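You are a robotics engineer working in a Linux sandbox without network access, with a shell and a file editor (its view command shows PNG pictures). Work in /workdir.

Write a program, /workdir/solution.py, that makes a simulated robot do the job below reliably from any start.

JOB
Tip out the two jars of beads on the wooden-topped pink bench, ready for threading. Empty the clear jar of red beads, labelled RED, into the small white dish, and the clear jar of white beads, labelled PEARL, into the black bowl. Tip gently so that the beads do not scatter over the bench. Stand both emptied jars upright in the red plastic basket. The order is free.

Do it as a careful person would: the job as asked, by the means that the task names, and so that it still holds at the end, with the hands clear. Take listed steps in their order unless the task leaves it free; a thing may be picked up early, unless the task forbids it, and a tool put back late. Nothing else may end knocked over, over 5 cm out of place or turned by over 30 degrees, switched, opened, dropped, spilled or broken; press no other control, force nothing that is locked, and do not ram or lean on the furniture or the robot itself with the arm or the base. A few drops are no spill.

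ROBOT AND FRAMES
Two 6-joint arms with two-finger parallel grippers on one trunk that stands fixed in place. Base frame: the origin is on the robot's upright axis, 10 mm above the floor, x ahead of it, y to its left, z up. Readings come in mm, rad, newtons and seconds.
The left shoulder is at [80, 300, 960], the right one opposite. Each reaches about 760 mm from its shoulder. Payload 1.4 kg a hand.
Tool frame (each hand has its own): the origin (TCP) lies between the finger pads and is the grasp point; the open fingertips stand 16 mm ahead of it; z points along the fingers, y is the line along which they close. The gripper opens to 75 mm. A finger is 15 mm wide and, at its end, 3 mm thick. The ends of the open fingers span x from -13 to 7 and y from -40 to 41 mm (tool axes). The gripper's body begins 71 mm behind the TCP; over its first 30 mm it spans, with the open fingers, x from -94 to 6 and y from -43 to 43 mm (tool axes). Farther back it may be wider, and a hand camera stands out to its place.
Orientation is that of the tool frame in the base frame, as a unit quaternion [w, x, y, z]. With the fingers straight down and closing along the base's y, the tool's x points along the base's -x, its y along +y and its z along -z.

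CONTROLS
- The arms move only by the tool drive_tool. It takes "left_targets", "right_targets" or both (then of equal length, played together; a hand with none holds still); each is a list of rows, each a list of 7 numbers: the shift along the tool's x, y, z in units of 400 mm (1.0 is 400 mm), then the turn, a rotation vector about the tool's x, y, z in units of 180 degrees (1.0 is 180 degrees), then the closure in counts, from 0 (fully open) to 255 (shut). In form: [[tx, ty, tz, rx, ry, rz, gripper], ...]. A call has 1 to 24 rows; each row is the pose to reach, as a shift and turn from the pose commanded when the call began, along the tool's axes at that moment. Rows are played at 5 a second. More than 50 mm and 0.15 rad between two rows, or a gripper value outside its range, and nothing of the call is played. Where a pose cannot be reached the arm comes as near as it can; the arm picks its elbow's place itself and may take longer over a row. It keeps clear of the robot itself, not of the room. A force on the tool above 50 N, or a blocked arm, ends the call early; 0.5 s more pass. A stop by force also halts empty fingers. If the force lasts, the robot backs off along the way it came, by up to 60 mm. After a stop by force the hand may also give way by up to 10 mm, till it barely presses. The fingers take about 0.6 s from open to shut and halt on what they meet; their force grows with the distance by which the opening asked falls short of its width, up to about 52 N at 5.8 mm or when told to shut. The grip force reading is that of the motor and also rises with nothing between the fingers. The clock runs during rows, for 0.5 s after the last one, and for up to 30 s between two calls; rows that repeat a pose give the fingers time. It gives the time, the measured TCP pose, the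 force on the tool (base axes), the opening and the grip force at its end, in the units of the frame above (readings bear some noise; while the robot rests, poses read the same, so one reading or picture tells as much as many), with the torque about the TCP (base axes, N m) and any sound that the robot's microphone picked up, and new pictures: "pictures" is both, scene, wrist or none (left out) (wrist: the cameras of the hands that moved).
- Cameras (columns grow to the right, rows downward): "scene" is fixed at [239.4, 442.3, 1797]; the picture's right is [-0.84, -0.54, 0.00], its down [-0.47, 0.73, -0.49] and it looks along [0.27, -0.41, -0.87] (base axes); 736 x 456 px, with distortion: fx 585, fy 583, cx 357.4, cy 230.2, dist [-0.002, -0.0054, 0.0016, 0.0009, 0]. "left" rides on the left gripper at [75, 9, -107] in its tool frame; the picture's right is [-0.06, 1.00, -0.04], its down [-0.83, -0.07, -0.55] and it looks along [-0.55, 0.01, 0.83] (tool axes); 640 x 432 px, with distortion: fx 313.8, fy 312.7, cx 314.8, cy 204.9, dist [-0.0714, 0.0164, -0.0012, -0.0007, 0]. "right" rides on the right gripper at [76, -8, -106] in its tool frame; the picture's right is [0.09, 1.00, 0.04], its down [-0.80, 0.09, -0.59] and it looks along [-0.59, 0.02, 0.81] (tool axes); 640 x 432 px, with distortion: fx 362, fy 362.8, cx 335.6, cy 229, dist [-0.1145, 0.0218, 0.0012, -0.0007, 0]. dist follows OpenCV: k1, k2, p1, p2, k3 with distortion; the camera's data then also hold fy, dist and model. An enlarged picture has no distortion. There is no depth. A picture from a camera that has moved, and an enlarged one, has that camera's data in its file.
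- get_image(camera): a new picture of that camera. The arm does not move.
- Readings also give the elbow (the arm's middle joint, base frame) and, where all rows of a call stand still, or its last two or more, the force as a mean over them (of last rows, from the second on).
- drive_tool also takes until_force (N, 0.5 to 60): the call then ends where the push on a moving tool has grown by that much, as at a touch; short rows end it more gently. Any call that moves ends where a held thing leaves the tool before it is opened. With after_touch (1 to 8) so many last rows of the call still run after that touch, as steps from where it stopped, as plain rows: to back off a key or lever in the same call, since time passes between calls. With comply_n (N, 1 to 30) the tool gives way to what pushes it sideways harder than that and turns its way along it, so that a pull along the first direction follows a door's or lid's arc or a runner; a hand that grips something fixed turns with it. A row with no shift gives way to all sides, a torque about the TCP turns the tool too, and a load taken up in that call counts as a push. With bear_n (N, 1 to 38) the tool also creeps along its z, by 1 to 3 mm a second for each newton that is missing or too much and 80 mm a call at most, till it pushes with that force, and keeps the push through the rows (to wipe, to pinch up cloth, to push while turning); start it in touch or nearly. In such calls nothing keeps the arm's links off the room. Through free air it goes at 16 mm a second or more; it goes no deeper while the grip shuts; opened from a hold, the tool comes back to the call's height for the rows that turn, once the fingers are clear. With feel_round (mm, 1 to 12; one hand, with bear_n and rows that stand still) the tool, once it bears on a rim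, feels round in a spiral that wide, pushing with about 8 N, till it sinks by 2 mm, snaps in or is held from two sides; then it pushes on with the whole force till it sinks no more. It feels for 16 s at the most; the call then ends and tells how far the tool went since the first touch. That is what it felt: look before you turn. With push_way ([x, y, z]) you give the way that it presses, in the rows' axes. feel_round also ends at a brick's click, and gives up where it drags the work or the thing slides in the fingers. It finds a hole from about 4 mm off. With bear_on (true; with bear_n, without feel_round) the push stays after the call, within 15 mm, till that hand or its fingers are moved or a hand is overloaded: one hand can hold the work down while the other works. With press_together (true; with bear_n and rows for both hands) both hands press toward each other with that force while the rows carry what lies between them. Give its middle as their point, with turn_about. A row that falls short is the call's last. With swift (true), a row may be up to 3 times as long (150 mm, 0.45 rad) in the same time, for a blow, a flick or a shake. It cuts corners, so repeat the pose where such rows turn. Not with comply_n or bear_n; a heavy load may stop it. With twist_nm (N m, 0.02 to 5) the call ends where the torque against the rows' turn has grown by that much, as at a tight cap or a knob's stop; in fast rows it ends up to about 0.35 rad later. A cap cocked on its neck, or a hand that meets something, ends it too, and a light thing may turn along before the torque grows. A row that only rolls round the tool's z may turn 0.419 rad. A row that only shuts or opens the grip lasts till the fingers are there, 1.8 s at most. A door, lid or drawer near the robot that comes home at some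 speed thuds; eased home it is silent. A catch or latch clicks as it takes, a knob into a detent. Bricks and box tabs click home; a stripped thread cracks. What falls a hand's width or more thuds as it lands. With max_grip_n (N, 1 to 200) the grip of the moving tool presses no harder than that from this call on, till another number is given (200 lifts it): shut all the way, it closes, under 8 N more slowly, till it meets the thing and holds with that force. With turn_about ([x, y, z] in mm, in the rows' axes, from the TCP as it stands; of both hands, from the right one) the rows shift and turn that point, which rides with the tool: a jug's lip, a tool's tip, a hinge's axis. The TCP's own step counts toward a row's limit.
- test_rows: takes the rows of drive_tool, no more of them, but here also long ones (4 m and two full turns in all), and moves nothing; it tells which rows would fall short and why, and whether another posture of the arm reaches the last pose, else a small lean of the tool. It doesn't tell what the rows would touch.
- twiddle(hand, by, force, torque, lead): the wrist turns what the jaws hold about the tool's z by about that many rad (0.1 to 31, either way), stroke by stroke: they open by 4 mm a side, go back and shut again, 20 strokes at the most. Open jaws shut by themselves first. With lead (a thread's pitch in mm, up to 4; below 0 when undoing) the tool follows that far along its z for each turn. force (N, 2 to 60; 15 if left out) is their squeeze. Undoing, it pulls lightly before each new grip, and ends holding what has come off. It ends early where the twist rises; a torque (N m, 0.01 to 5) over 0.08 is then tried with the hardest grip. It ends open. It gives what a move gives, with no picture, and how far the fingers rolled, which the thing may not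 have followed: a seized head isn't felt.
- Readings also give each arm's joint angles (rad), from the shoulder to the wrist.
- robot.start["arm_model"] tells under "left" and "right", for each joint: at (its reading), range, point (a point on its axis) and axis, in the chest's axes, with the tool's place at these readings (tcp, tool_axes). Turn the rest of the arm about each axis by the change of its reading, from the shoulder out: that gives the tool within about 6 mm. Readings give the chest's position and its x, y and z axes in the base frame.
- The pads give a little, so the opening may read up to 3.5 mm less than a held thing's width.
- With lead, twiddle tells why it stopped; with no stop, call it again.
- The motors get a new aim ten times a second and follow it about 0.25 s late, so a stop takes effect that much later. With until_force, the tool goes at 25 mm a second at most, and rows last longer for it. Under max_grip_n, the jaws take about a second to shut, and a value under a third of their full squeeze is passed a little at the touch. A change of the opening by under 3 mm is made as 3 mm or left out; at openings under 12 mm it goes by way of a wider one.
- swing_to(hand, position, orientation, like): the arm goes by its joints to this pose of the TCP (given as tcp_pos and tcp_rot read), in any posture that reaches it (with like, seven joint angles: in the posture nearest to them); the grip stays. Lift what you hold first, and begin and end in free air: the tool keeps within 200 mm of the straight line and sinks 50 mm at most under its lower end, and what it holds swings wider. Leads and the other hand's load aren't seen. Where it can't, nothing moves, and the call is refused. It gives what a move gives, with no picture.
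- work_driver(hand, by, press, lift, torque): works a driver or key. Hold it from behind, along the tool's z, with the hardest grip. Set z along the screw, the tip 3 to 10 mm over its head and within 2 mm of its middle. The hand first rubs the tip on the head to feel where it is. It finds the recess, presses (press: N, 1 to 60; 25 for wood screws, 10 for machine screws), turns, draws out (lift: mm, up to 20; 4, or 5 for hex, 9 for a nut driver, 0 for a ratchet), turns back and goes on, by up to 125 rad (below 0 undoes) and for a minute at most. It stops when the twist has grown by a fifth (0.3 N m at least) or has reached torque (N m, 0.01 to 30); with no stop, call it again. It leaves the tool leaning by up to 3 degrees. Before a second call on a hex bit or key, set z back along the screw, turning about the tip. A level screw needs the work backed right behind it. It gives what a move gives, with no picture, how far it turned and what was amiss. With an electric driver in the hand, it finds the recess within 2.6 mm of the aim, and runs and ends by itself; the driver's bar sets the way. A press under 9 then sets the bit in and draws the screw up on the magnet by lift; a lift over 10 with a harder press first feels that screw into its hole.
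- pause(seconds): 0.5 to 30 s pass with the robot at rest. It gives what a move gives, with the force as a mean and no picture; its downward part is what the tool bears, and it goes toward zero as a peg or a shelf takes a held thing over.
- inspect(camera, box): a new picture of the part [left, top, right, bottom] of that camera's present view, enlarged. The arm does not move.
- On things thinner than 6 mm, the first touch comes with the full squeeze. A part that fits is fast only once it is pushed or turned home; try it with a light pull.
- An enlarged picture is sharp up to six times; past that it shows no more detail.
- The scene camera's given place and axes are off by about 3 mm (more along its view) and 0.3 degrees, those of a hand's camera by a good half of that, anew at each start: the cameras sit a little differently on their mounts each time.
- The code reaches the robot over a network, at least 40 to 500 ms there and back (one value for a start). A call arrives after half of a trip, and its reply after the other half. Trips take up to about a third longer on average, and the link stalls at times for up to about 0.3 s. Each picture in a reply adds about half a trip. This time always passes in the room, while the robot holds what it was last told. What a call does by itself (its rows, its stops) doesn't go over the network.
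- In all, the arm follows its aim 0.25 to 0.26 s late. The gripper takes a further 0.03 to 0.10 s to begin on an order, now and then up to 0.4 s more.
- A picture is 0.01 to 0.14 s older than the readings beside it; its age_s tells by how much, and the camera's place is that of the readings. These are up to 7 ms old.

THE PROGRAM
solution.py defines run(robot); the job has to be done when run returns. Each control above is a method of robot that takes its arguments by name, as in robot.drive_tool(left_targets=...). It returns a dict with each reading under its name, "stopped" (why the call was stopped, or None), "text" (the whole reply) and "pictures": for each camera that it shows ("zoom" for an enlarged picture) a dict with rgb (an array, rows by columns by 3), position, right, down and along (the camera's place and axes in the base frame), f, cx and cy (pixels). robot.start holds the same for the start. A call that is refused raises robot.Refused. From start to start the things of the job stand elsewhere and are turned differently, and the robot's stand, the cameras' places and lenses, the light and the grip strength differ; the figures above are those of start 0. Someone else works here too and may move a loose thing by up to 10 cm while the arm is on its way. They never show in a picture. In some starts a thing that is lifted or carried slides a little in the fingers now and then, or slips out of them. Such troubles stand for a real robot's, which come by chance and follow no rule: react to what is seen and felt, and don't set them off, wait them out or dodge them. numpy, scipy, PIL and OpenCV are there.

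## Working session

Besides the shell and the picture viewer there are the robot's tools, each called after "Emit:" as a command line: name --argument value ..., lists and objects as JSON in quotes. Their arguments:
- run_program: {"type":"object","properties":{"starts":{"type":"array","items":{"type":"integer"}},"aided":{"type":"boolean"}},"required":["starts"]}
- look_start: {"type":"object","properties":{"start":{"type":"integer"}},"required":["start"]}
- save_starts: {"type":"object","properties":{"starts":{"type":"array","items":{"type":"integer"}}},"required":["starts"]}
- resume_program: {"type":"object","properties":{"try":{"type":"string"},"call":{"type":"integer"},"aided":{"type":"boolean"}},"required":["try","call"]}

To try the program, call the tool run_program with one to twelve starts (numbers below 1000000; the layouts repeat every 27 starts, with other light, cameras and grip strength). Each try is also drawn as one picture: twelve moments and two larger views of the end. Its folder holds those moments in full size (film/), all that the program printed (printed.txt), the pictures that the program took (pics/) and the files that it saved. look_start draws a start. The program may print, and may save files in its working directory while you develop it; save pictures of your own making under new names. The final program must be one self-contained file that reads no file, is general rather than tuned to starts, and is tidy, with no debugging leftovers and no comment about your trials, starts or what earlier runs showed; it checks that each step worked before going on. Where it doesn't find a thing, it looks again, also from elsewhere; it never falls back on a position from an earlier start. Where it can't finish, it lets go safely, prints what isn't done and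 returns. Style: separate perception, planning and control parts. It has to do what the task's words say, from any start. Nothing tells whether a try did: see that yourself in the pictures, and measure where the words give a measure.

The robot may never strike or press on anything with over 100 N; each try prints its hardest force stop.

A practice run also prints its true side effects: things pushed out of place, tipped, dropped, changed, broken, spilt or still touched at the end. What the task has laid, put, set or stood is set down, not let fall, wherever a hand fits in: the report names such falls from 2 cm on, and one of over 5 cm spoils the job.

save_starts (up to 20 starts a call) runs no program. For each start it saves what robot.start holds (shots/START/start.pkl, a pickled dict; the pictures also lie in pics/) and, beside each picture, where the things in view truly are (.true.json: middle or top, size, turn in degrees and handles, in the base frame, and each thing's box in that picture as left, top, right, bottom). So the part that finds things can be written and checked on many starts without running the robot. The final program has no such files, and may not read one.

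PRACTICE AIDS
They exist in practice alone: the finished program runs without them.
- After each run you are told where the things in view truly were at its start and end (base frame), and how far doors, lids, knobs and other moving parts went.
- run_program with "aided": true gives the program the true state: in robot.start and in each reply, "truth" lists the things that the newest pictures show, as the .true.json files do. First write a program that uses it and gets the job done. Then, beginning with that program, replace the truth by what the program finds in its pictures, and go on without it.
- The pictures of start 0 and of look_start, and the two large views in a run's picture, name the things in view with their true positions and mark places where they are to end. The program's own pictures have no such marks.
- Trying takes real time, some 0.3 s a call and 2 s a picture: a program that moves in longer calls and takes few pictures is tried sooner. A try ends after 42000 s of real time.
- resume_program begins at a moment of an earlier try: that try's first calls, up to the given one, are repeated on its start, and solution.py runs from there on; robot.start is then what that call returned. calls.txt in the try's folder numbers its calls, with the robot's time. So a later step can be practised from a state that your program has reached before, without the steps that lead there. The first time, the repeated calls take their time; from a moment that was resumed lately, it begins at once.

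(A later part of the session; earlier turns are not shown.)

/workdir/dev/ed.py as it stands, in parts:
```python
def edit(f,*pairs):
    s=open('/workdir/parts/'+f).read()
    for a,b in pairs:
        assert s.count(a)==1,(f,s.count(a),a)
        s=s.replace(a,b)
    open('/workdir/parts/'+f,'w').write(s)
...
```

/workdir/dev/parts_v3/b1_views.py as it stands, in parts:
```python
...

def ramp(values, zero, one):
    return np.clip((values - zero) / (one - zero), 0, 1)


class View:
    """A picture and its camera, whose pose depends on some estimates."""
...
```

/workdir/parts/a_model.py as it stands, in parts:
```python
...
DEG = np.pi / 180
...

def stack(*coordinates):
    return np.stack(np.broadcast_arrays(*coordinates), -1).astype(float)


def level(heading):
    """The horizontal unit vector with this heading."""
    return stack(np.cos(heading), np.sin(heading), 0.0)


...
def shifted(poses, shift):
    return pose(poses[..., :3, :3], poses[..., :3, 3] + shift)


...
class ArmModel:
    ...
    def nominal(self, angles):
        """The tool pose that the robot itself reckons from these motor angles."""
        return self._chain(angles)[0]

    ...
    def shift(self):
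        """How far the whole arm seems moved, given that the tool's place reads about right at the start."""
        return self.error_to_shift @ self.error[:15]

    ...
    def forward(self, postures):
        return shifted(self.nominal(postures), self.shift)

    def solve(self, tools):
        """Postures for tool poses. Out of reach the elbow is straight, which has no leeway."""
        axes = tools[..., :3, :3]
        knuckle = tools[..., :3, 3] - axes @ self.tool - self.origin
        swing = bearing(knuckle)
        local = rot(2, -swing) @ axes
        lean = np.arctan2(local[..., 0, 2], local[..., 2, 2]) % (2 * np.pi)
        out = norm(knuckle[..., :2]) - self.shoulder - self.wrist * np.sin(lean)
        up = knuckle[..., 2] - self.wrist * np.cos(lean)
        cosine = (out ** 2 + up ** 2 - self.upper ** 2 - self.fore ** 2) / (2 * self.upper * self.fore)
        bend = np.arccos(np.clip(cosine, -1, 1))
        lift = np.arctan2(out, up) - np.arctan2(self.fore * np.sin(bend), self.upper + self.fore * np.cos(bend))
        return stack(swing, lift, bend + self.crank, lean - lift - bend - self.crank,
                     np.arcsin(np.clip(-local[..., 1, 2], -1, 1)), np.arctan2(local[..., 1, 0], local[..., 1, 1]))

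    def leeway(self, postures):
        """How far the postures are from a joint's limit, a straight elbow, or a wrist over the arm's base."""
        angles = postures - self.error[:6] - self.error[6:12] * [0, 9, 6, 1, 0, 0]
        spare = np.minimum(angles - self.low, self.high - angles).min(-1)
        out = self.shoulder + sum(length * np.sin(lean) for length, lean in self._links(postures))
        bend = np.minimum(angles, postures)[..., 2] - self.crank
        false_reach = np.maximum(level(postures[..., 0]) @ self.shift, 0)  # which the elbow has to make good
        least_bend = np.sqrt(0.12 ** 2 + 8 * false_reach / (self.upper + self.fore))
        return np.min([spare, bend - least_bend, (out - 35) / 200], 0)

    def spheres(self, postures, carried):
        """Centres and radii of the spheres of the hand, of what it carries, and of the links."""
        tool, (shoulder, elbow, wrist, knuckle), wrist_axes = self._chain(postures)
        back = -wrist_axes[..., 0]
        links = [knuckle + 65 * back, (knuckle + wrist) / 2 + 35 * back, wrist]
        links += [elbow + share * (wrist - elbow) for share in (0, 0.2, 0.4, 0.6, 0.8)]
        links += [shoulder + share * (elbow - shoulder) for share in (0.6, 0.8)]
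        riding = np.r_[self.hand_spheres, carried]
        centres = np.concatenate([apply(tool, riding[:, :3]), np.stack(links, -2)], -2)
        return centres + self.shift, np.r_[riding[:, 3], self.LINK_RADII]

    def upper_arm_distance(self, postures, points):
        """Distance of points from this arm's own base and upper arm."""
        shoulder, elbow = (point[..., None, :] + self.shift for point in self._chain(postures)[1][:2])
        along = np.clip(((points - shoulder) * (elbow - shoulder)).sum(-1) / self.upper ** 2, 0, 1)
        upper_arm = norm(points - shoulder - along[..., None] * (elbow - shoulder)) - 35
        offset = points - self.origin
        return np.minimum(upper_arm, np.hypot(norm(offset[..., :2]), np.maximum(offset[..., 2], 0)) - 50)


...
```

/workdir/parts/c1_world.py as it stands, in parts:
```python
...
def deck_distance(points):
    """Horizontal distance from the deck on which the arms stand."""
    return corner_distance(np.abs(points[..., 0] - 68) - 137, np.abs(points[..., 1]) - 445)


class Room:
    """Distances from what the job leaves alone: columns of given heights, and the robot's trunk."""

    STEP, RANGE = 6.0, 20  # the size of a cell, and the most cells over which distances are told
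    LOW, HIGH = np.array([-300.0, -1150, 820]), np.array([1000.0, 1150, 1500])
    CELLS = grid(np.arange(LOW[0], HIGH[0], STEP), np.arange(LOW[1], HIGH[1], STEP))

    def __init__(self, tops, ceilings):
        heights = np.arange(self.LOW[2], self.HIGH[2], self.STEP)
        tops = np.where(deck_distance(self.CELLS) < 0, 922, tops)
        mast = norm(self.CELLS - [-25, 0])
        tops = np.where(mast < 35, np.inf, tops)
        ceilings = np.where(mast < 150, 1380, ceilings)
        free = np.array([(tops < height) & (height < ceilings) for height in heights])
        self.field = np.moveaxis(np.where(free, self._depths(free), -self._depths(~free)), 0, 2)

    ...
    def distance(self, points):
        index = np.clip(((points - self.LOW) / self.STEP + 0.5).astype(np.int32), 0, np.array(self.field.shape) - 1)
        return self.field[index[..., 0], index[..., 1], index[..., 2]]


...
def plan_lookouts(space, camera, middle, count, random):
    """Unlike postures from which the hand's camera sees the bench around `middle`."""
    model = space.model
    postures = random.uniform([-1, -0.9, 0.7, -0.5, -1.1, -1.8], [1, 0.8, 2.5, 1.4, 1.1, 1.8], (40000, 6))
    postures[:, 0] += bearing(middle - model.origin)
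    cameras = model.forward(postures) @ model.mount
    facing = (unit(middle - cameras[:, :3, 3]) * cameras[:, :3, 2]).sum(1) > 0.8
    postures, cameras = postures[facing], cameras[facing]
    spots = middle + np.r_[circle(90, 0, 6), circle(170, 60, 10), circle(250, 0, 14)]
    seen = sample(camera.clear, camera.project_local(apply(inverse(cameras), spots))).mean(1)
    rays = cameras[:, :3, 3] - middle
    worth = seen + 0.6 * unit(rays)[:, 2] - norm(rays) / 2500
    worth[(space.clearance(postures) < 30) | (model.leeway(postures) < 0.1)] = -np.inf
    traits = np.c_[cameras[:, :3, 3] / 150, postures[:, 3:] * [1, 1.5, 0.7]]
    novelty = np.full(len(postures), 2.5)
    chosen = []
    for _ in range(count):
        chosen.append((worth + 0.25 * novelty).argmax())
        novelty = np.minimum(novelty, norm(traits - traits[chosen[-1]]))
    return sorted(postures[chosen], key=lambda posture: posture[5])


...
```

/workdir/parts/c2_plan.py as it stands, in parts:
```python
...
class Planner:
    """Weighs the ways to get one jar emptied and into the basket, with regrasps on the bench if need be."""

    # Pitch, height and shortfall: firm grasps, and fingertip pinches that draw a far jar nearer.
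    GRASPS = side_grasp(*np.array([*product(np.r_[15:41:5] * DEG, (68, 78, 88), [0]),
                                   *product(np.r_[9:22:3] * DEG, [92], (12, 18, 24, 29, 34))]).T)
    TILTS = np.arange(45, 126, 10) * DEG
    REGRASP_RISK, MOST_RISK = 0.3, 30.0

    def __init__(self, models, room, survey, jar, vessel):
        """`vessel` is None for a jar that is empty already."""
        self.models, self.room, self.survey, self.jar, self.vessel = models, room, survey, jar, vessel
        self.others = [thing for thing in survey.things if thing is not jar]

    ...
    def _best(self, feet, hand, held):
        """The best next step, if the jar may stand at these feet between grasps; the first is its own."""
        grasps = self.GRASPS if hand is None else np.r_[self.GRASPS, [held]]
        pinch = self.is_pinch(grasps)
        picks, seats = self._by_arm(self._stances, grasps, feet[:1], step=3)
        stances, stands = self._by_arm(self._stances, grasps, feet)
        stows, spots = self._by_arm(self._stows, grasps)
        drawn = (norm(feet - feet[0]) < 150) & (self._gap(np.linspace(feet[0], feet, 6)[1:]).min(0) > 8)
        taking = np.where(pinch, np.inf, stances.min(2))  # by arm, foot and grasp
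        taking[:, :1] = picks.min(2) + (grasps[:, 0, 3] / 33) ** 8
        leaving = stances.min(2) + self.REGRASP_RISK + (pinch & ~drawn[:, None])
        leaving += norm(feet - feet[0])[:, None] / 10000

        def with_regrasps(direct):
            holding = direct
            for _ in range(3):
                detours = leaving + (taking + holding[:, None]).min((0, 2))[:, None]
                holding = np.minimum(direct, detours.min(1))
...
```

```bash
cd /workdir && cat parts/e_job.py; cat dev/harness.py
```

```text
# ----------------------------------------------------------------------- job

class Job:
    """Surveys the bench, then takes each jar through its steps."""

    MOST_STEPS = 26

    def __init__(self, robot):
        self.robot = robot
        self.arms = {hand: Arm(robot, hand) for hand in HANDS}
        self.models = [arm.model for arm in self.arms.values()]
        self.scene_error = Estimate(np.zeros(6), [0.3 * DEG] * 3 + [3, 3, 5])
        self.survey = Survey()
        self.watch = None
        self.room = self.high_air = Room.unseen(self.models)
        self.random = np.random.default_rng(0)
        self.workers = []               # the models of the arms near enough to the work
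        self.arm = None                 # the arm that is out of its rest
        self.held = self.grasp = None   # the jar in its hand, and the tool's pose in that jar's frame
        self.emptied = set()            # jars that have been tipped out
        self.tipped = set()             # jars that have been tipped, if perhaps in vain
        self.missing = set()            # things that have to be found again
        self.trusted = set()            # things that seemed moved once, and were not
        self.disturbed = False          # whether the bench has changed since it was last looked over

    @property
    def standing(self):
        return [thing for thing in self.survey.things if thing is not self.held]

    @property
    def carried(self):
        return self.held.spheres(self.grasp) if self.held else NOTHING

    @property
    def unfinished(self):
        return [jar for jar in self.survey.jars
                if jar is self.held or jar in self.missing or jar not in self.emptied or not self.survey.in_basket(jar)]

    # Looking

    def _without_arms(self, view, arms):
        for arm in arms:
            centres, radii = arm.model.spheres(arm.posture, self.carried if arm is self.arm else NOTHING)
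            view.hide(centres, radii + 6)
        return view

    def scene_view(self):
        picture = self.robot.get_image(camera="scene")["pictures"]["scene"]
        picture['state'] = [a.posture for a in self.arms.values()], self.scene_error.value.copy()  #dbg
        return self._without_arms(SceneView(picture, self.scene_error), self.arms.values())

    def hand_view(self):
        return self._without_arms(self.arm.look(), [arm for arm in self.arms.values() if arm is not self.arm])

    def lookout_views(self, model, middle, count):
        """Views of the bench around `middle` from fresh postures of one arm."""
        self.use(model.hand)
        views = []
        space = Space(model, [self.high_air, self.room])
        for posture in plan_lookouts(space, self.hand_view(), middle, count, self.random):
            with suppress(StepFailed):
                self.go_to(posture)
                views.append(self.hand_view())
        return views

    def survey_bench(self):
        for arm in self.arms.values():
            self.rise(arm)
        self.survey.glance(self.scene_view())
        self.workers = [model for model in self.models if norm((self.survey.middle - model.origin)[:2]) < 800]
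        for tries_left in (2, 1, 0):
            for model in self.workers:
                self.survey.views += self.lookout_views(model, self.survey.middle, 13 - 3 * len(self.workers))
            try:
                self.survey.measure()
                break
            except StepFailed:
                if not tries_left:
                    raise
        self.watch = Watch(self.survey.views[0], self.survey)
        self.survey.views.clear()
        self.room = Room.surveyed(self.models, self.survey.bench, self.survey.things)

    def miss(self, things, reason):
        self.missing.update(things)
        self.disturbed = True
        raise StepFailed(reason)

    def look_at_hold(self):
        """See how the jar sits in the fingers; gives the hand's view past the jar, and whether it has slid."""
        view = self.hand_view()
        grasp, match = NearJar(self.held, view).held(self.grasp)
        say('  seat', (grasp_numbers(grasp) - grasp_numbers(self.grasp)) / [DEG, 1, 1, DEG], round(match, 2), self.arm.opening)  #dbg
        slide = np.abs(grasp_numbers(grasp) - grasp_numbers(self.grasp))
        if match > NearJar.FAIR_MATCH:
            self.grasp = grasp
        view.hide(apply(view.tool, self.carried[:, :3]), self.carried[:, 3])
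        return view, self.grasp is grasp and np.any(slide > [6 * DEG, 8, 8, 6 * DEG])

    def look_around(self, aim=None):
        """Check that the jar sits as it sat, and the things stand where they stood, above all the one aimed at."""
        view, slid = self.look_at_hold() if self.held else (self.hand_view(), False)
        scene = self.scene_view()
        snap(self, [scene, view])  #dbg
        bared = self.watch.bared(scene)
        if bared.sum() > 60:
            self.miss([thing for thing in self.standing if thing.silhouette(scene)[bared].sum() > 15],
                      "something on the bench has been moved")
        if aim and aim not in self.trusted and self.survey.has_left(aim, [scene, view], self.standing):
            self.miss([aim], f"the {aim.name} has been moved")
        if slid:
            raise StepFailed(f"the {self.held.name} has slid in the fingers")
        return view

    def look_again(self):
        """Get out of the scene camera's way and find what is missing, with a free hand also from elsewhere."""
        spot = np.mean([thing.foot for thing in self.missing or self.standing], 0)
        views = []
        if self.held:
            self.go_to(plan_standby(self.space, self.grasp, self.watch.view.eye, spot, self.random), 25)
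        else:
            views += self.lookout_views(min(self.workers, key=lambda model: norm(spot - model.origin)), spot, 4)
            self.go_to(REST)
        scene = self.scene_view()
        snap(self, [scene])  #dbg
        bared = self.watch.bared(scene)
        self.missing.update(thing for thing in self.standing if thing.silhouette(scene)[bared].sum() > 15)
        for thing in [thing for thing in self.standing if thing in self.missing]:
            before = thing.foot
            if self.survey.find_again(thing, views + [scene], 150, set(self.standing) - self.missing):
                self.missing.remove(thing)
                self.trusted |= {thing} if norm(thing.foot - before) < 6 else set()
        for thing in self.standing:
            self.watch.forget(thing)
        self.survey.bench.add_clutter(scene, self.watch.covered(scene))
        self.watch = Watch(scene, self.survey)
        self.room = Room.surveyed(self.models, self.survey.bench, self.survey.things)
        self.disturbed = False

    # Moving

    @property
    def space(self):
        return Space(self.arm.model, [self.room] + (self.standing if self.watch else []), self.carried)

    def rise(self, arm):
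        """Lift a hand straight up from where it starts, and fold the arm."""
        start = arm.tool
        outward = rot(2, bearing(start[:3, 3] - arm.model.origin))
        half = pose(outward @ rot(1, 172 * DEG), np.r_[start[:2, 3], 990])
        high = pose(outward @ rot(1, 140 * DEG), np.r_[start[:2, 3], 1110])
        path = arm.model.solve(np.r_[straight(start, half), straight(half, high)])
        arm.follow(np.r_[path, Router(Space(arm.model, [self.room]), path[-1], REST, self.random).path()], 33)

    def use(self, hand):
        """Make this hand, or none, the one at work; the other one goes to its rest."""
        if self.arm and self.arm.hand != hand:
            self.go_to(REST)
        self.arm = self.arms.get(hand)

    def route(self, goal, margin=Router.MARGIN):
        upright = self.grasp[2, :3] if self.held else None
        return Router(self.space, self.arm.posture, goal, self.random, upright).path(margin)

    def go_to(self, posture, pace=33):
        self.arm.follow(self.route(posture), pace)

    def travel(self, tool, aim):
        """Bring the tool to a pose, with a look around before the last stretch."""
        path = self.route(self.arm.model.solve(tool))
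        path = np.concatenate([np.linspace(a, b, 20) for a, b in zip(path, path[1:])])
        far = np.flatnonzero(norm(self.arm.model.forward(path)[:, :3, 3] - tool[:3, 3]) > 110)
        if len(far):
            self.arm.follow(path[:far[-1] + 1])
            self.look_around(aim)
            path = path[far[-1]:]
        self.arm.follow(path, 15)
        self.arm.settle(tool)

    def let_go(self, jar):
        """Open the hand and draw it back from the jar."""
        arm = self.arm
        if self.held:
            self.survey.stand(jar, (arm.tool @ inverse(self.grasp))[:3, 3])
        self.held, arm.load = None, 0.0
        arm.release()
        if jar.distance(arm.tool[:3, 3]) < 8:
            stand = pose(rot(2, bearing(arm.tool[:3, 2])), jar.foot)
            back, _ = stations(inverse(stand) @ arm.tool, self.survey.in_basket(jar))
            arm.move_straight(stand @ back, 6)

    # Steps

    def close_in(self, jar, grasp):
        """Guide the open fingers around the jar by the hand's camera; gives the jar's pose."""
        arm = self.arm
        foot, match = NearJar(jar, self.look_around()).standing(jar.foot, 6)
        say('  servo', foot - jar.foot, round(match, 2))  #dbg
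        if match < NearJar.FAIR_MATCH or norm(foot - jar.foot) > 24:
            if jar not in self.trusted:
                self.miss([jar], f"the {jar.name} is not where it stood")
            foot = jar.foot
        back, _ = stations(grasp)
        for share in (0.9, 0.55, 0) if norm((foot - jar.foot)[:2]) > 9 else (0.55, 0):
            arm.move_straight(reach_for(arm.model, arm.tool, foot, grasp + share * (back - grasp)), 6)
            seen, match = NearJar(jar, self.hand_view()).standing(foot, 3)
            say('  servo', seen - foot, round(match, 2))  #dbg
            if match > NearJar.FAIR_MATCH and norm(seen - foot) < 12:
                foot = seen
        self.survey.stand(jar, foot)
        arm.settle(reach_for(arm.model, arm.tool, foot, grasp))
        return pose(rot(2, bearing(arm.tool[:3, 2])), foot)

    def pick(self, jar, step):
        arm = self.arm
        back, _ = stations(step.grasp)
        self.travel(step.target @ back, jar)
        stand = self.close_in(jar, step.grasp)
        snap(self, [self.hand_view()])  #dbg
        arm.grip(25 if Planner.is_pinch(step.grasp) else 200)
        say('  at', (inverse(stand) @ arm.tool)[:3, 3], step.grasp[:3, 3], 'grip', arm.opening)  #dbg
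        if not arm.holds_something:
            self.miss([jar], f"the fingers missed the {jar.name}")
        self.held, self.grasp = jar, side_grasp(*grasp_numbers(inverse(stand) @ arm.tool))
        self.watch.forget(jar)
        arm.load = Jar.EMPTY_WEIGHT if jar in self.emptied else Jar.FULL_WEIGHT
        _, lifted = stations(self.grasp)
        arm.move_straight(stand @ lifted, 6)
        self.look_at_hold()
        snap(self, [0])  #dbg

    def pour(self, jar, step):
        arm, vessel = self.arm, self.survey.vessel_for(jar)
        jars = pour_poses(jar, vessel, *step.target, Planner.TILTS)

        def path():
            return arm.model.solve(jars @ self.grasp)

        def tilt():
            return np.arccos(arm.tool[2, :3] @ self.grasp[2, :3])

        self.travel(jars[0] @ self.grasp, vessel)
        self.look_around(vessel)
        try:
            arm.follow(path()[:4], 12)
            self.look_around(vessel)
            if arm.model.leeway(path()[3:-1]).min() < 0:
                raise StepFailed(f"the {jar.name} cannot be tipped as it now sits in the fingers")
            arm.settle(jars[3] @ self.grasp)
            arm.follow(path()[3:], 5)
            arm.load = Jar.EMPTY_WEIGHT
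            self.robot.pause(seconds=1)
            self.look_at_hold()
            snap(self, [0])  #dbg
            say('  tilt', tilt() / DEG)  #dbg
            if tilt() < 113 * DEG:
                raise StepFailed(f"the {jar.name} was not tipped far enough")
        finally:
            if arm.holds_something:
                arm.follow(path()[:1 + np.sum(Planner.TILTS[1:] < tilt())][::-1], 15)
        if jar not in self.tipped and self.survey.looks_empty(vessel, self.scene_view()):
            self.tipped.add(jar)
            raise StepFailed(f"no beads show in the {vessel.name}")
        self.emptied.add(jar)

    def put_down(self, jar, step):
        arm = self.arm
        _, lifted = stations(self.grasp, in_basket=step.action == "stow")
        above = step.target @ lifted
        if step.action == "stow":
            self.travel(above, self.survey.basket)
            self.look_around(self.survey.basket)
        elif Planner.is_pinch(self.grasp):
            arm.follow(self.route(arm.model.solve(above), margin=10), 7)
            self.look_at_hold()
        else:
            self.travel(above, None)
            self.look_around()
        arm.lower(step.target @ self.grasp)
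        snap(self, [self.hand_view()])  #dbg
        self.let_go(jar)
        foot, match = NearJar(jar, self.hand_view()).standing(jar.foot, 6)
        snap(self, [0])  #dbg
        say('  stands', foot - jar.foot, round(match, 2), 'aim', step.target[:3, 3] - foot)  #dbg
        if match < NearJar.FAIR_MATCH or norm(foot - jar.foot) > 24:
            self.miss([jar], f"the {jar.name} is not seen upright where it was put")
        self.survey.stand(jar, foot)

    def take_step(self):
        steps = {}
        for jar in [self.held] if self.held else self.unfinished:
            vessel = None if jar in self.emptied else self.survey.vessel_for(jar)
            planner = Planner(self.workers, self.room, self.survey, jar, vessel)
            steps[jar] = planner.next_step(self.arm.hand, self.grasp) if self.held else planner.next_step()
        jar, step = min(steps.items(), key=lambda item: item[1].risk)
        say('STEP', len(REC.log), jar.name, describe(step, self.arms[step.hand].model))  #dbg
        if step.risk > Planner.MOST_RISK:
            self.miss([], f"there is no safe way to go on with the {jar.name}")
        self.use(step.hand)
        try:
            {"pick": self.pick, "pour": self.pour}.get(step.action, self.put_down)(jar, step)
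        except StepFailed:
            if not self.held:
                self.let_go(jar)
            raise

    def check_hold(self):
        if self.held and not self.arm.holds_something:
            jar = self.held
            self.missing.add(jar)
            self.let_go(jar)
            raise StepFailed(f"the {jar.name} has slipped out of the fingers")

    def inspect(self):
        """Miss the jars that the scene camera does not see standing where they were put."""
        views = [self.scene_view()]
        self.missing = {jar for jar in self.survey.jars if not self.survey.find_again(jar, views, 20, self.standing)}

    def work(self):
        """Take steps until both jars are emptied and seen to stand in the basket, with the hands at rest."""
        self.survey_bench()
        inspected = False
        for _ in range(self.MOST_STEPS):
            try:
                self.check_hold()
                if self.disturbed or self.missing - set(self.survey.jars if self.held else ()):
                    self.look_again()
                elif self.unfinished:
                    inspected = False
                    self.take_step()
                else:
                    self.use(None)
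                    if inspected:
                        return
                    self.inspect()
                    inspected = True
            except StepFailed as failure:
                say('FAILED', failure)  #dbg
                print(f"Planning anew: {failure}.")
        raise StepFailed("too many steps have failed")

    def give_up(self):
        """Stand a held jar on the bench, and take the hands away."""
        with suppress(StepFailed):
            self.check_hold()
            if self.held:
                planner = Planner(self.workers, self.room, self.survey, self.held, None)
                self.put_down(self.held, planner.way_out(self.arm.model, self.grasp))
        with suppress(StepFailed):
            self.use(None)

    def report(self):
        """Print what is not done."""
        scene = self.scene_view()
        snap(self, [scene])  #dbg
        for jar in self.survey.jars:
            vessel = self.survey.vessel_for(jar)
            if jar not in self.emptied or self.survey.looks_empty(vessel, scene):
                print(f"Not done: no beads have been tipped into the {vessel.name}.")
            if jar in self.unfinished:
                print(f"Not done: the {jar.name} does not stand empty in the basket.")


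def run(robot):
    job = Job(robot)
    try:
        job.work()
    except StepFailed as failure:
        print(f"Giving up: {failure}.")
        job.give_up()
    job.report()
import pickle, time, traceback
np.set_printoptions(suppress=True, linewidth=220, precision=2)
_LOG = None
_T0 = time.time()
def say(*a):
    print('%4d' % (time.time() - _T0), *a, file=_LOG, flush=True)
class Rec:
    def __init__(s, robot): s.r = robot; s.log = [('start', {}, robot.start)]; s.start = robot.start; s.Refused = robot.Refused
    def __getattr__(s, n):
        def f(**k):
            r = getattr(s.r, n)(**k); s.log.append((n, k, r)); return r
        return f
if 'run' in globals():
    _run = run
    def run(robot):
        global _LOG, REC
        _LOG = open('dbg.txt', 'w'); REC = robot = Rec(robot)
        try: _run(robot)
        except Exception: say(traceback.format_exc()); print('CRASH', traceback.format_exc()[-300:])
        finally:
            import resource; say("END MB", resource.getrusage(0).ru_maxrss // 1024, "cpu", round(time.process_time())); pickle.dump(robot.log, open("log.pkl", "wb"))
_N = [0]
def snap(job, views):
    """Save the job's beliefs and the raw pictures of the latest views."""
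    import copy
    pics = [(c, p, r.get('truth')) for n, k, r in REC.log[-len(views):] for c, p in r['pictures'].items()]
    d = dict(pics=pics, things=[(t.name, t.foot, t.place.value.copy(), t.size.value.copy()) for t in job.survey.things], held=job.held and job.held.name, grasp=job.grasp,
             hand=job.arm and job.arm.hand, postures={h: a.posture for h, a in job.arms.items()}, errors={h: a.model.error.copy() for h, a in job.arms.items()}, scene=job.scene_error.value.copy(), call=len(REC.log), where=[f.name for f in traceback.extract_stack()[-4:-1]])
    pickle.dump(d, open('snap%02d.pkl' % _N[0], 'wb')); say('  snap', _N[0], len(REC.log) - 1); _N[0] += 1
def describe(s, m):
    g = s.grasp; d = '%s %s %.2f' % (s.action, s.hand[0], s.risk) + ' p%.0f h%.0f s%.0f' % (np.degrees(np.arcsin(-g[2, 2])), g[2, 3], -g[0, 3])
    if s.action == 'pour': return d + ' ' + str(s.target[:2] / DEG) + str(s.target[2:])
    r = s.target[:3, 3] - m.origin
    return d + ' r%.0f y%.0f' % (norm(r[:2]), (bearing(s.target[:3, 0]) - bearing(r)) / DEG) + ' @%.0f,%.0f' % tuple(s.target[:2, 3])
```

```bash
cd /workdir && cp -r parts dev/parts_v4 && cat dev/ed.py dev/load.py dev/t27.py dev/t44.py dev/t42.py dev/brief.sh
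```

```text
def edit(f,*pairs):
    s=open('/workdir/parts/'+f).read()
    for a,b in pairs:
        assert s.count(a)==1,(f,s.count(a),a)
        s=s.replace(a,b)
    open('/workdir/parts/'+f,'w').write(s)
def between(f,a,b,new):
    s=open('/workdir/parts/'+f).read(); i=s.index(a); j=s.index(b,i) if b else len(s)
    open('/workdir/parts/'+f,'w').write(s[:i]+new+s[j:])
import pickle,sys,glob,numpy as np,cv2,importlib,time,re
sys.path.insert(0,'/workdir')
np.set_printoptions(suppress=True,linewidth=220,precision=2)
import types
def build(*names):
    S=types.ModuleType('S'); sys.modules['S']=S; S.say=print
    for f in sorted(glob.glob('/workdir/parts/*.py')): exec(compile(open(f).read(),f,'exec'),S.__dict__)
    return S
S=build()
SURVEYS=sorted(glob.glob('/workdir/runs/00[78]_start*'),key=lambda s:int(s.split('start')[1]))
NAMES={'red jar':'red bead jar','pearl jar':'pearl bead jar','dish':'bead dish','bowl':'tint bowl','basket':'plastic basket'}
def truth_of(n):
    import json
    T={}
    for k in (n%27,n%27+27):
        for f in glob.glob(f'/workdir/shots/{k}/**/*.true.json',recursive=True):
            d=json.load(open(f)); d=d if isinstance(d,list) else d['things']
            for t in d: T[t['name']]=t
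    return T
def load(d):
    if isinstance(d,int): d=[s for s in SURVEYS if s.endswith('start%d'%d)][0]
    log=pickle.load(open(d+'/log.pkl','rb')); st=log[0][2]
    models={h:S.ArmModel(st,h) for h in S.HANDS}; T=truth_of(int(d.split('start')[-1].strip('/'))); hv=[]; sc=[]; zo=[]
    for n,k,r in log:
        for t in r.get('truth',[]): T.setdefault(t['name'],t)
        if n=='start': continue
        for c,p in r.get('pictures',{}).items():
            if c=='scene': sc.append(p)
            elif c=='zoom': zo.append(p)
            elif 'state' in p: hv.append(p)
    return types.SimpleNamespace(models=models,truth=T,hand=hv,scene=sc,zoom=zo,start=st,log=log,name=d.split('/')[-1])
def mont(ims,cols,f='/workdir/dev/v.png',scale=1):
    h=max(i.shape[0] for i in ims); w=max(i.shape[1] for i in ims); rows=-(-len(ims)//cols); M=np.zeros((rows*h,cols*w,3),np.uint8)
    for k,i in enumerate(ims):
        if i.ndim==2: i=np.dstack([i]*3)
        M[k//cols*h:k//cols*h+i.shape[0],k%cols*w:k%cols*w+i.shape[1]]=i
    if scale!=1: M=cv2.resize(M,None,fx=scale,fy=scale,interpolation=cv2.INTER_AREA)
    cv2.imwrite(f,M[...,::-1])
def set_error(m,e,d):
    m.error[:]=e
    if int(d.split('runs/')[1][:3])<=13: m.error[12:15]=0; m.error[12:15]=e[12:15]-m.shift
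from snaps import *
import os
def survey_of(n):
    """Redo the survey of a run from its log."""
    d=rundir(n); f='/workdir/dev/sv_%d.pkl'%n
    if not os.path.exists(f):
        log=pickle.load(open(d+'/log.pkl','rb')); T={}; P=[]
        m=re.search(r'STEP (\d+)',open(d+'/dbg.txt').read()) if os.path.exists(d+'/dbg.txt') else None
        for nm,k,r in log[:int(m.group(1)) if m else None]:
            for t in r.get('truth',[]): T.setdefault(t['name'],t)
            if nm!='start': P+=[(c,p) for c,p in r.get('pictures',{}).items() if c!='zoom']
        pickle.dump((log[0][2],T,P),open(f,'wb'))
    st,T,P=pickle.load(open(f,'rb')); ms={h:S.ArmModel(st,h) for h in S.HANDS}; sv=S.Survey(); err=S.Estimate(np.zeros(6),[.3*S.DEG]*3+[3,3,5])
    v=S.SceneView([p for c,p in P if c=='scene'][0],err)
    for m in ms.values(): c,r=m.spheres(S.REST,S.NOTHING); v.hide(c,r+6)
    sv.glance(v)
    sv.views+=[S.HandView(p,ms[c],*p['state'][1:4]) for c,p in P if c!='scene' and 'state' in p and abs(p['state'][1]-S.REST).max()>.15]
    sv.measure(); return types.SimpleNamespace(survey=sv,models=ms,truth={**truth_of(n),**T},err=err)
if __name__=='__main__':
    S.say=lambda *a:0; A=[]
    for n in map(int,sys.argv[1:]):
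        o=survey_of(n); E=np.array([np.r_[o.truth[TN[t.name]]['centre'][:2],o.truth[TN[t.name]]['foot_top_z'][0]]-t.foot for t in o.survey.things])
        A.append([t.size.value for t in o.survey.things]); print(n,E.mean(0).round(1),S.norm(E-E[:2].mean(0)).round(1),flush=True)
    print(np.mean(A,0),np.std(A,0))
from t27 import *
S.say=lambda *a:0
exec('def describe'+open('/workdir/dev/harness.py').read().split('def describe')[1],S.__dict__)
def world(n,fresh=False):
    f='/workdir/dev/wd_%d.pkl'%n
    if fresh or not os.path.exists(f):
        o=survey_of(n); o.survey.views.clear(); pickle.dump(o,open(f,'wb'))
    o=pickle.load(open(f,'rb')); ms=list(o.models.values())
    o.room=S.Room.surveyed(ms,o.survey.bench,o.survey.things); o.workers=[m for m in ms if S.norm((o.survey.middle-m.origin)[:2])<800]
    return o
if __name__=='__main__':
  for n in map(int,sys.argv[1:]):
    o=world(n); out=[]
    for jar in o.survey.jars:
        p=S.Planner(o.workers,o.room,o.survey,jar,o.survey.vessel_for(jar)); s=p.next_step(); m=o.models[s.hand]
        out.append(S.describe(s,m)+' take %.2f c%.0f'%(p.why,m.shift@S.unit(jar.foot-m.origin)))
    print(n,' | '.join(out),flush=True)
from snaps import *
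# collect the hand's true-minus-believed position during close-ins
import os
f='/workdir/dev/closeins.pkl'; A=pickle.load(open(f,'rb')) if os.path.exists(f) else {}
for d in sys.argv[1:]:
    n=int(d.split('start')[-1]); log=pickle.load(open(d+'/log.pkl','rb')); g=gauge(d); o=snap(n,0)
    steps=[(int(l.split()[2]),l.split()[3],l.split()[5],l) for l in open(d+'/dbg.txt') if 'STEP' in l]
    for (a,nm,act,l),(b,*_) in zip(steps,steps[1:]):
        if act!='pick': continue
        jar=[t for t in o.survey.things if t.name.startswith(nm)][0]; out=[]
        for c in range(a,b):
            k,kw,r=log[c]
            if k=='drive_tool' and 'max_grip_n' in kw: break
            if k!='get_image' or kw['camera']=='scene': continue
            (cam,p),=r['pictures'].items(); v=S.HandView(p,o.models[cam],*p['state'][1:4])
            tr=[t for t in r['truth'] if t['name']==TN[jar.name]]
            if not tr: continue
            true=np.r_[tr[0]['centre'][:2],tr[0]['foot_top_z'][0]]-g
            if S.norm(v.tool[:3,3]-true-[0,0,85])>100: continue
            f_,m=S.NearJar(jar,v).standing(true if not out else true+e,8); e=f_-true
            out.append(dict(e=-e,m=m,q=p['state'][2],err=np.r_[o.models[cam].error[:12],o.models[cam].shift],g=g,hand=cam,jar=true,tilt=tr[0]['tilt']))
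        if len(out)>1: A[n,a]=out
pickle.dump(A,open(f,'wb'))
for k,out in A.items():
    if out[-1]['q'][2]>1.0 or not any(a.endswith('t%d'%k[0]) for a in sys.argv): continue
    R=S.rot(2,out[-1]['q'][0]); c=(out[0]['err'][12:15]+out[0]['g'])@R
    print(k[0],out[0]['hand'][0],'c',c.round().astype(int),'g',(out[0]['g']@R).round().astype(int),'q5 %.1f'%out[-1]['q'][4],' '.join('%.2f:%d,%d,%d'%(x['q'][2]-.23,*(x['e']@R).round()) for x in out))
#!/bin/bash
# brief.sh RUNNO : steps and failures of each start
for d in /workdir/runs/$1_*; do echo "== ${d##*start} $(grep -h END $d/dbg.txt)"; grep -e STEP -e FAILED -e Error -e ' tilt' $d/dbg.txt | cut -c6-90 | sed -e 's/  */ /g' -e 's/STEP //' -e 's/ jar / /' -e 's/\[\]//' -e 's/\(tilt ...\).*/\1/' -e 's/ @.*//' | tr '\n' '|'; echo; done
```

```bash
cd /workdir/dev && cat > /tmp/e1.py <<'EOF'
from ed import *
edit('a_model.py',
('''    @property
    def origin(self):
        return self.base + self.shift

''','''    def _shift_at(self, postures, lead=-0.075):
        """The shift fades as the elbow straightens, which can then neither add reach nor take it away."""
        bend = postures[..., 2] - self.crank
        lean = postures[..., 1] + bend / 2
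        gain = np.sin(lean) * (level(postures[..., 0]) @ self.shift) + np.cos(lean) * self.shift[2]
        return self.shift * ramp(20 * (bend + lead * np.sign(gain)), 0, np.abs(gain) + 1e-6)[..., None]

'''),
('''        return shifted(self.nominal(postures), self.shift)
''','''        return shifted(self.nominal(postures), self._shift_at(postures))
'''),
('''        axes = tools[..., :3, :3]
        knuckle = tools[..., :3, 3] - axes @ self.tool - self.origin
''','''        return self._solve_nominal(shifted(tools, -self._shift_at(self._solve_nominal(tools), lead=0.075)))

    def _solve_nominal(self, tools):
        axes = tools[..., :3, :3]
        knuckle = tools[..., :3, 3] - axes @ self.tool - self.base
'''),
('''        bend = np.minimum(angles, postures)[..., 2] - self.crank
        false_reach = np.maximum(level(postures[..., 0]) @ self.shift, 0)  # which the elbow has to make good
        least_bend = np.sqrt(0.12 ** 2 + 8 * false_reach / (self.upper + self.fore))
        return np.min([spare, bend - least_bend, (out - 35) / 200], 0)
''','''        bend = np.minimum(angles, postures)[..., 2] - self.crank
        return np.min([spare, bend - 0.12, (out - 35) / 200], 0)
'''),
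('''        return centres + self.shift, np.r_''','''        return centres + self._shift_at(postures)[..., None, :], np.r_'''),
('''(point[..., None, :] + self.shift for point in''','''(point[..., None, :] for point in'''),
('''        offset = points - self.origin
''','''        offset = points - self.base
'''))
import re,glob
for f in glob.glob('/workdir/parts/*.py')+['/workdir/dev/harness.py','/workdir/dev/t44.py']:
    s=open(f).read(); open(f,'w').write(s.replace('.origin','.base'))
edit('c1_world.py',('[-1, -0.9, 0.7, -0.5','[-1, -0.9, 1.0, -0.5'))
EOF
python3 /tmp/e1.py 2>&1 || PYTHONPATH=. python3 /tmp/e1.py; grep -n origin ../parts/*.py; cat snaps.py; ls ../runs | tr '\n' ' '
```

```text
Traceback (most recent call last):
  File "/tmp/e1.py", line 1, in <module>
    from ed import *
ModuleNotFoundError: No module named 'ed'
from load import *
from held import gauge
TN={'black bowl':'tint bowl','white dish':'bead dish','red basket':'plastic basket','RED jar':'red bead jar','PEARL jar':'pearl bead jar'}
_st={}
def start_of(d):
    import os,json
    if d not in _st:
        if os.path.exists(d+'/start.pkl'): _st[d]=pickle.load(open(d+'/start.pkl','rb'))
        else:
            _st[d]=pickle.load(open(d+'/log.pkl','rb'))[0][2]; pickle.dump(_st[d],open(d+'/start.pkl','wb'))
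    return _st[d]
def rundir(n): return sorted(glob.glob('/workdir/runs/*_start%d'%n))[-1]
def snap(n,k):
    d=rundir(n); s=pickle.load(open(d+'/snap%02d.pkl'%k,'rb')); st=start_of(d)
    ms={h:S.ArmModel(st,h) for h in S.HANDS}
    for h in ms: set_error(ms[h],s['errors'][h],d)
    sv=S.Survey(); sv.top.value[:]=s['things'][0][1][2]
    for t,(name,foot,place,size) in zip(sv.things,s['things']):
        t.name=name; t.place.value[:]=t.place.mean[:]=place; t.size.value[:]=size
        if abs(foot[2]-sv.top.value[0])>1e-6: t.base=S.Estimate([foot[2]],[0])
    err=S.Estimate(s['scene'],np.zeros(6)); views=[]; T={}
    for c,p,tr in sorted(s['pics'],key=lambda x:x[0]!='scene'):
        for t in tr or []: T[t['name']]=t
        v=S.SceneView(p,err) if c in('scene','zoom') else S.HandView(p,ms[c],*p['state'][1:4])
        for h in ms:
            if h!=c: ce,ra=ms[h].spheres(s['postures'][h],S.NOTHING); v.hide(ce,ra+6)
        views.append(v)
    held=[t for t in sv.things if t.name==s['held']]
    return types.SimpleNamespace(s=s,models=ms,survey=sv,views=views,truth=T,held=held[0] if held else None,grasp=s['grasp'],dir=d,where=s['where'])
def draw(im,v,t,col=(0,255,0),k=1):
    f=t.pose; p,_=t.outline((v.eye-f[:3,3])@f[:3,:3])
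    for x,y in v.project(S.apply(f,p)): 
        if abs(x)<5000 and abs(y)<5000: cv2.circle(im,(int((x+.5)*k),int((y+.5)*k)),1,col,-1)
def over(o,v):
    im=v.rgb.copy()
    for t in o.survey.things:
        if t is o.held: t=types.SimpleNamespace(pose=o.models[o.s['hand']].forward(o.s['postures'][o.s['hand']])@S.inverse(o.grasp),outline=t.outline)
        draw(im,v,t)
    return im
if __name__=='__main__':
    ims=[]
    for a in sys.argv[3:]:
        n,k=map(int,a.split(':')[:2]); o=snap(n,k); v=o.views[0 if a.endswith(':s') else -1]; im=over(o,v); cv2.putText(im,a,(5,20),0,.7,(255,255,0),2); ims.append(im)
    mont(ims,int(sys.argv[1]),scale=float(sys.argv[2]))
003_start0 004_start0 004_start17 004_start9 005_start0 006_start0 007_start0 007_start5 008_start55 008_start56 008_start57 008_start58 008_start64 008_start66 008_start68 008_start69 008_start74 008_start75 008_start76 008_start78 009_start0 010_start109 010_start110 010_start111 010_start112 010_start114 010_start115 010_start116 010_start117 010_start118 010_start119 010_start120 010_start121 011_start110 011_start114 011_start115 011_start117 011_start120 011_start129 012_start140 012_start150 012_start154 012_start157 012_start159 012_start161 013_start140 013_start150 013_start154 013_start157 013_start159 013_start161 014_start176 014_start178 014_start179 014_start180 014_start182 014_start186 
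```

```bash
cd /workdir/dev && cat > /tmp/e2.py <<'EOF'
from ed import *
edit('b1_views.py',('''def ramp(values, zero, one):
    return np.clip((values - zero) / (one - zero), 0, 1)


''',''))
edit('a_model.py',('''def stack(*coordinates):''','''def ramp(values, zero, one):
    return np.clip((values - zero) / (one - zero), 0, 1)


def stack(*coordinates):'''))
edit('c1_world.py',
('''    """Distances from what the job leaves alone: columns of given heights, and the robot's trunk."""''',
 '''    """Distances from what the job leaves alone: columns of given heights on a level ground, and the robot's trunk."""'''),
('''        tops = np.where(deck_distance(self.CELLS) < 0, 922, tops)
''','''        self.ground = tops.min()
        tops = np.where(deck_distance(self.CELLS) < 0, 922, np.where(tops > self.ground, tops, -np.inf))
'''),
('''        return self.field[index[..., 0], index[..., 1], index[..., 2]]''','''        return np.minimum(self.field[index[..., 0], index[..., 1], index[..., 2]], points[..., 2] - self.ground)'''))
edit('c2_plan.py',
('''*product(np.r_[9:22:3] * DEG, [92], (12, 18, 24, 29, 34))]).T)''','''*product(np.r_[6:22:3] * DEG, [92], (12, 18, 22, 25, 28))]).T)'''),
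('''(grasps[:, 0, 3] / 33) ** 8''','''(grasps[:, 0, 3] / 25) ** 12'''))
EOF
PYTHONPATH=. python3 /tmp/e2.py; rm wd_*.pkl; (timeout 560 python3 t44.py 176 159 186 55 56 64 74 > /tmp/a.txt 2>&1 &  timeout 560 python3 t44.py 75 78 110 117 118 129 154 161 182 > /tmp/b.txt 2>&1; wait); cat /tmp/a.txt /tmp/b.txt
```

```text
176 pick l 0.40 p25 h78 s0 r697 y9 @700,23 take 0.02 c5 | pick l 2.12 p12 h92 s18 r748 y-27 @793,155 take 0.58 c6
159 pick l 10.64 p9 h92 s25 r771 y-21 @772,6 take 7.95 c4 | pick r 0.52 p25 h88 s0 r686 y-24 @724,-126 take 0.15 c18
186 pick r 6.73 p9 h92 s25 r775 y18 @773,4 take 3.88 c21 | pick r 0.45 p25 h88 s0 r686 y-21 @725,-129 take 0.10 c22
55 pick l 2.12 p18 h92 s18 r748 y-6 @784,110 take 1.15 c-19 | pick l 0.32 p20 h88 s0 r673 y-9 @729,224 take 0.09 c-20
56 pick l 3.10 p9 h92 s22 r752 y-27 @809,228 take 1.75 c-15 | pick l 1.11 p15 h88 s0 r702 y27 @749,164 take 0.40 c-15
64 pick l 2.37 p15 h92 s18 r766 y0 @813,161 take 0.20 c1 | pick r 0.95 p15 h88 s0 r733 y6 @717,25 take 0.35 c-6
74 pick r 1.40 p12 h92 s18 r764 y-9 @778,-39 take 0.45 c-9 | pick l 0.90 p15 h88 s0 r680 y0 @722,144 take 0.17 c8
75 pick r 1.19 p35 h88 s0 r683 y6 @681,-16 take 0.30 c-0 | pick l 1.75 p15 h92 s22 r770 y-3 @793,65 take 0.39 c3
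78 pick r 6.62 p9 h92 s22 r772 y18 @771,2 take 3.68 c20 | pick r 2.00 p20 h78 s0 r683 y-36 @722,-130 take 1.78 c21
110 pick l 2.54 p9 h92 s22 r746 y-30 @802,230 take 1.39 c-15 | pick l 1.41 p15 h88 s0 r696 y27 @743,166 take 0.72 c-15
117 pick l 0.19 p30 h78 s0 r609 y-33 @617,54 take 0.04 c12 | pick l 2.06 p12 h92 s18 r770 y-9 @817,159 take 0.68 c13
118 pick l 2.40 p12 h92 s18 r767 y0 @814,162 take 0.27 c2 | pick r 0.78 p15 h88 s0 r735 y6 @719,27 take 0.23 c-7
129 pick r 1.42 p30 h88 s0 r684 y15 @683,-18 take 0.36 c2 | pick l 2.61 p12 h92 s18 r773 y0 @796,63 take 0.74 c5
154 pick l 0.82 p18 h92 s18 r753 y-9 @813,303 take 0.08 c5 | pick l 1.06 p21 h92 s18 r672 y-45 @677,33 take 0.40 c4
161 pick l 1.35 p18 h92 s18 r758 y0 @809,187 take 0.10 c0 | pick l 0.33 p25 h68 s0 r611 y-33 @606,24 take 0.10 c2
182 pick r 1.47 p15 h92 s22 r762 y-9 @776,-40 take 0.56 c-10 | pick l 1.05 p20 h88 s0 r679 y0 @721,143 take 0.07 c8
```

```bash
cd /workdir/dev && ls ../runs/014_start182 | tr '\n' ' '; cat calls.py; cut -c1-150 ../runs/014_start182/dbg.txt | grep -v route | sed -n 8,60p; python3 calls.py 182 72 92
```

```text
calls.txt dbg.txt film film.png log.pkl pics printed.txt snap00.pkl snap01.pkl snap02.pkl snap03.pkl snap04.pkl snap05.pkl snap06.pkl snap07.pkl snap08.pkl snap09.pkl snap10.pkl snap11.pkl snap12.pkl snap13.pkl snap14.pkl snap15.pkl snap16.pkl snap17.pkl snap18.pkl snap19.pkl snap20.pkl snap21.pkl snap22.pkl snap23.pkl snap24.pkl snap25.pkl snap26.pkl snap27.pkl snap28.pkl snap29.pkl snap30.pkl solution.py start.pkl from load import *
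from snaps import rundir
n,a,b=map(int,sys.argv[1:4]); log=pickle.load(open(rundir(n)+'/log.pkl','rb')); ms={h:S.ArmModel(log[0][2],h) for h in S.HANDS}
for i in range(a,min(b,len(log))):
    nm,k,r=log[i]; h='left' if 'left_targets' in k or k.get('hand')=='left' else 'right'
    if nm=='get_image':
        print(i,k['camera'],[(t['name'][:3],np.round(t['centre']).tolist(),t['tilt']) for t in r.get('truth',[]) if 'jar' in t['name']]); continue
    if nm=='pause': continue
    w=r.get('want'); rows=np.array(k.get(h+'_targets',[[0]*7]))
    print(i,nm[:5],h[0],len(rows),'t',r['t'],np.array(r[h+'_tcp_pos']).round(),'op',r[h+'_opening'],'F',np.round(r[h+'_wrist_force']),'last',(rows[-1,:6]*np.r_[[400]*3,[180]*3]).round(),*(('lag',((w[0]-w[1])*1000).round(),'trim',(w[2]*1000).round(),'bend %.2f'%(w[0][2]-ms[h].crank)) if w else ()),r['stopped'] or '')
 130 STEP 40 PEARL jar pick l 1.08 p20 h88 s0 r671 y0 @721,143
 164   snap 0 44
 164   left? PEARL jar 0.65 0.65 [-0.56  1.23]
 171   snap 1 48
 172   servo [ 1.13  0.56 -2.42] 0.4
 176   servo [ 0.2  -0.35 -0.52] 0.37
 180   servo [0.32 1.36 0.51] 0.33
 182   snap 2 53
 186   at [ 0.73 -1.8  88.19] [-0.  0. 88.] grip 69.3
 192   seat [-1.    1.26 -0.07 -0.05] 0.34 69.3
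 192   snap 3 56
 198 STEP 57 PEARL jar pour l 1.11 p19 h89 s-1 [252.  36.][]
 217   seat [ 0.03 -1.19  0.74 -0.08] 0.38 69.3
 219   snap 4 59
 220   left? black bowl 0.3 0.34 [-2.07  5.38]
 240   seat [-0.03  0.33  0.11  0.41] 0.36 69.3
 243   snap 5 63
 243   left? black bowl 0.55 0.55 [-0.82  0.35]
 256   seat [ 0.3  -0.62 -0.47 -0.65] 0.42 69.3
 258   snap 6 66
 259   left? black bowl 0.18 0.18 [-1.44  1.85]
 300   seat [ 0.37 -0.32 -0.7   0.11] 0.37 69.0
 300   snap 7 72
 300   tilt 124.59515432746447
 318   speckle black bowl None
 321 STEP 76 PEARL jar stow l 0.08 p20 h88 s-1 r651 y24 @424,-248
 331 STOP t: 163.7
left_tcp_pos: [533.9, -13.6, 1056.7]
left_tcp_rot: [0.436, 0.545, 0.711, -0.079]
left_wrist_force: [0.3, -1.0, 0.4]
left_wrist_torque: [0.04, 0.0, 0.01]
left_opening: 0.0
left_grasp_force: 40.2
left_joint angles: [0.569, 0.525, 0.0, 1.103, 0.613, 1.361, -0.637]
left_elbow: [188.0, 218.0, 1188.0]
right_tcp_pos: [209.2, -299.2, 1089.8]
right_tcp_rot: [0.388, 0.017, 0.922, 0.001]
right_wrist_force: [-0.2, 2.0, -0.7]
right_wrist_torque: [0.0, -0.04, -0.03]
right_opening: 75.0
right_grasp_force: 0.0
right_joint angles: [0.021, -0.887, 0.0, 1.998, 1.234, 1.597, 0.045]
right_elbow: [-125.0, -304.0, 1127.0]
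left joints allow a turn about the tool's z of: [1.396, -2.793]
chest position: [0.1, 0.1, 960.1]
chest axes: [[1.0, 0.0, 0.0], [0.0, 1.0, 0.0], [0.0, 0.0, 1.0]]
stopped in row 6 (left hand): the held thing left the tool; the commanded pose is now the measured one
 333 FAILED the left arm stopped: stopped in row 6 (left hand): the held thing left the tool; the commanded pose is now the measured one
 337 FAILED the PEARL jar has slipped out of the fingers
 388   snap 8 92
 388   again PEARL jar 0.0 [71.54 16.  ]
 388   new clutter 0
 434   snap 9 104
72 left [('red', [779.0, -39.0, 894.0], 0), ('pea', [567.0, 68.0, 978.0], 125)]
73 drive l 15 t 155.4 [560.  65. 950.] op 69.0 F [ 6. -5. -1.] last [ 23.  -7.  21.  11. -34. -23.] lag [ -1.  -8. -21.   0.  -4.   4.] trim [ 0.  1.  5. -1. -3.  1.] bend 0.84 
74 drive l 14 t 158.8 [ 568.   81. 1002.] op 69.0 F [ 2. -1. -1.] last [ 20.  36. -35.   8. -31. -21.] lag [ -2.   2. -19.   5.   0.   2.] trim [-1.  1. -2. -0. -3.  2.] bend 0.83 
75 scene [('red', [779.0, -39.0, 894.0], 0), ('pea', [577.0, 107.0, 967.0], 45)]
76 drive l 16 t 163.7 [ 534.  -14. 1057.] op 0.0 F [ 0. -1.  0.] last [-299. -113.   -4.   -8.  -33.  -40.] stopped in row 6 (left hand): the held thing left the tool; the commanded pose is now the measured one
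77 swing l 1 t 164.5 [ 534.  -14. 1057.] op 0.0 F [ 2. -1.  2.] last [0 0 0 0 0 0] 
78 drive l 4 t 166.2 [ 534.  -14. 1057.] op 75.0 F [0. 0. 0.] last [-0.  0.  0.  0.  0. -0.] 
79 left [('red', [779.0, -39.0, 894.0], 0), ('pea', [558.0, 47.0, 919.0], 32)]
80 drive l 15 t 170.3 [ 513.  137. 1118.] op 75.0 F [-6.  1. -6.] last [  58.   65. -143.    2.    1.  -89.] lag [-1.  1.  4. -4.  5. -4.] trim [-0.  1.  1. -1.  3. -2.] bend 0.79 
81 drive l 15 t 174.1 [ 487.  274. 1230.] op 75.0 F [5. 3. 3.] last [ -65.   19. -165.    9.    2.  -88.] lag [  2.  -5.  13. -11.   1.  -2.] trim [ 1. -0.  5. -4.  3. -1.] bend 0.73 
82 left [('red', [779.0, -39.0, 894.0], 0), ('pea', [558.0, 47.0, 919.0], 32)]
83 drive l 12 t 177.1 [ 245.   97. 1126.] op 75.0 F [3. 0. 1.] last [ 49. 311.  38. -13. -18.  56.] lag [-3. -1. -5. -1. -4. -1.] trim [-1. -1.  2. -4.  1. -2.] bend 1.58 
84 left [('red', [779.0, -39.0, 894.0], 0), ('pea', [558.0, 47.0, 919.0], 32)]
85 drive l 14 t 180.7 [ 308.  177. 1134.] op 75.0 F [-3. -0. -7.] last [-102.   -3.   -8.   -0.   -8.   84.] lag [-1. -6.  7.  3. -5.  4.] trim [-1. -3.  5. -2. -2.  0.] bend 1.43 
86 drive l 13 t 183.9 [ 395.  245. 1193.] op 75.0 F [-0.  0. -0.] last [-69. 106. -12.  -8.   1.  78.] lag [ 1.  1. -4.  2.  1.  3.] trim [-1. -2.  3. -1. -1.  2.] bend 1.28 
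87 left [('red', [779.0, -39.0, 894.0], 0), ('pea', [558.0, 47.0, 919.0], 32)]
88 drive l 10 t 186.8 [ 402.    3. 1161.] op 75.0 F [-2.  8. -6.] last [-223.   18.   98.   11.   19.   47.] lag [  4.  -9.  13. -12.  -2.   4.] trim [ 1. -5.  6. -4. -2.  2.] bend 0.75 
89 left [('red', [779.0, -39.0, 894.0], 0), ('pea', [558.0, 47.0, 919.0], 32)]
90 drive l 13 t 190.1 [ 346.  244. 1160.] op 75.0 F [ 3. -3.  6.] last [  98. -227.  -25.    6.   -5.  -79.] lag [ 1.  2. -9.  8.  5. -3.] trim [ 1. -4.  2. -1.  0.  1.] bend 1.26 
91 drive l 12 t 193.1 [ 221.  299. 1101.] op 75.0 F [ 0. -2.  4.] last [  99. -101.  -38.   -2.   -8.  -71.] lag [-15.   6.  -0.  -2. -14. -14.] trim [-1. -2.  2. -2. -2. -3.] bend 1.76 
```

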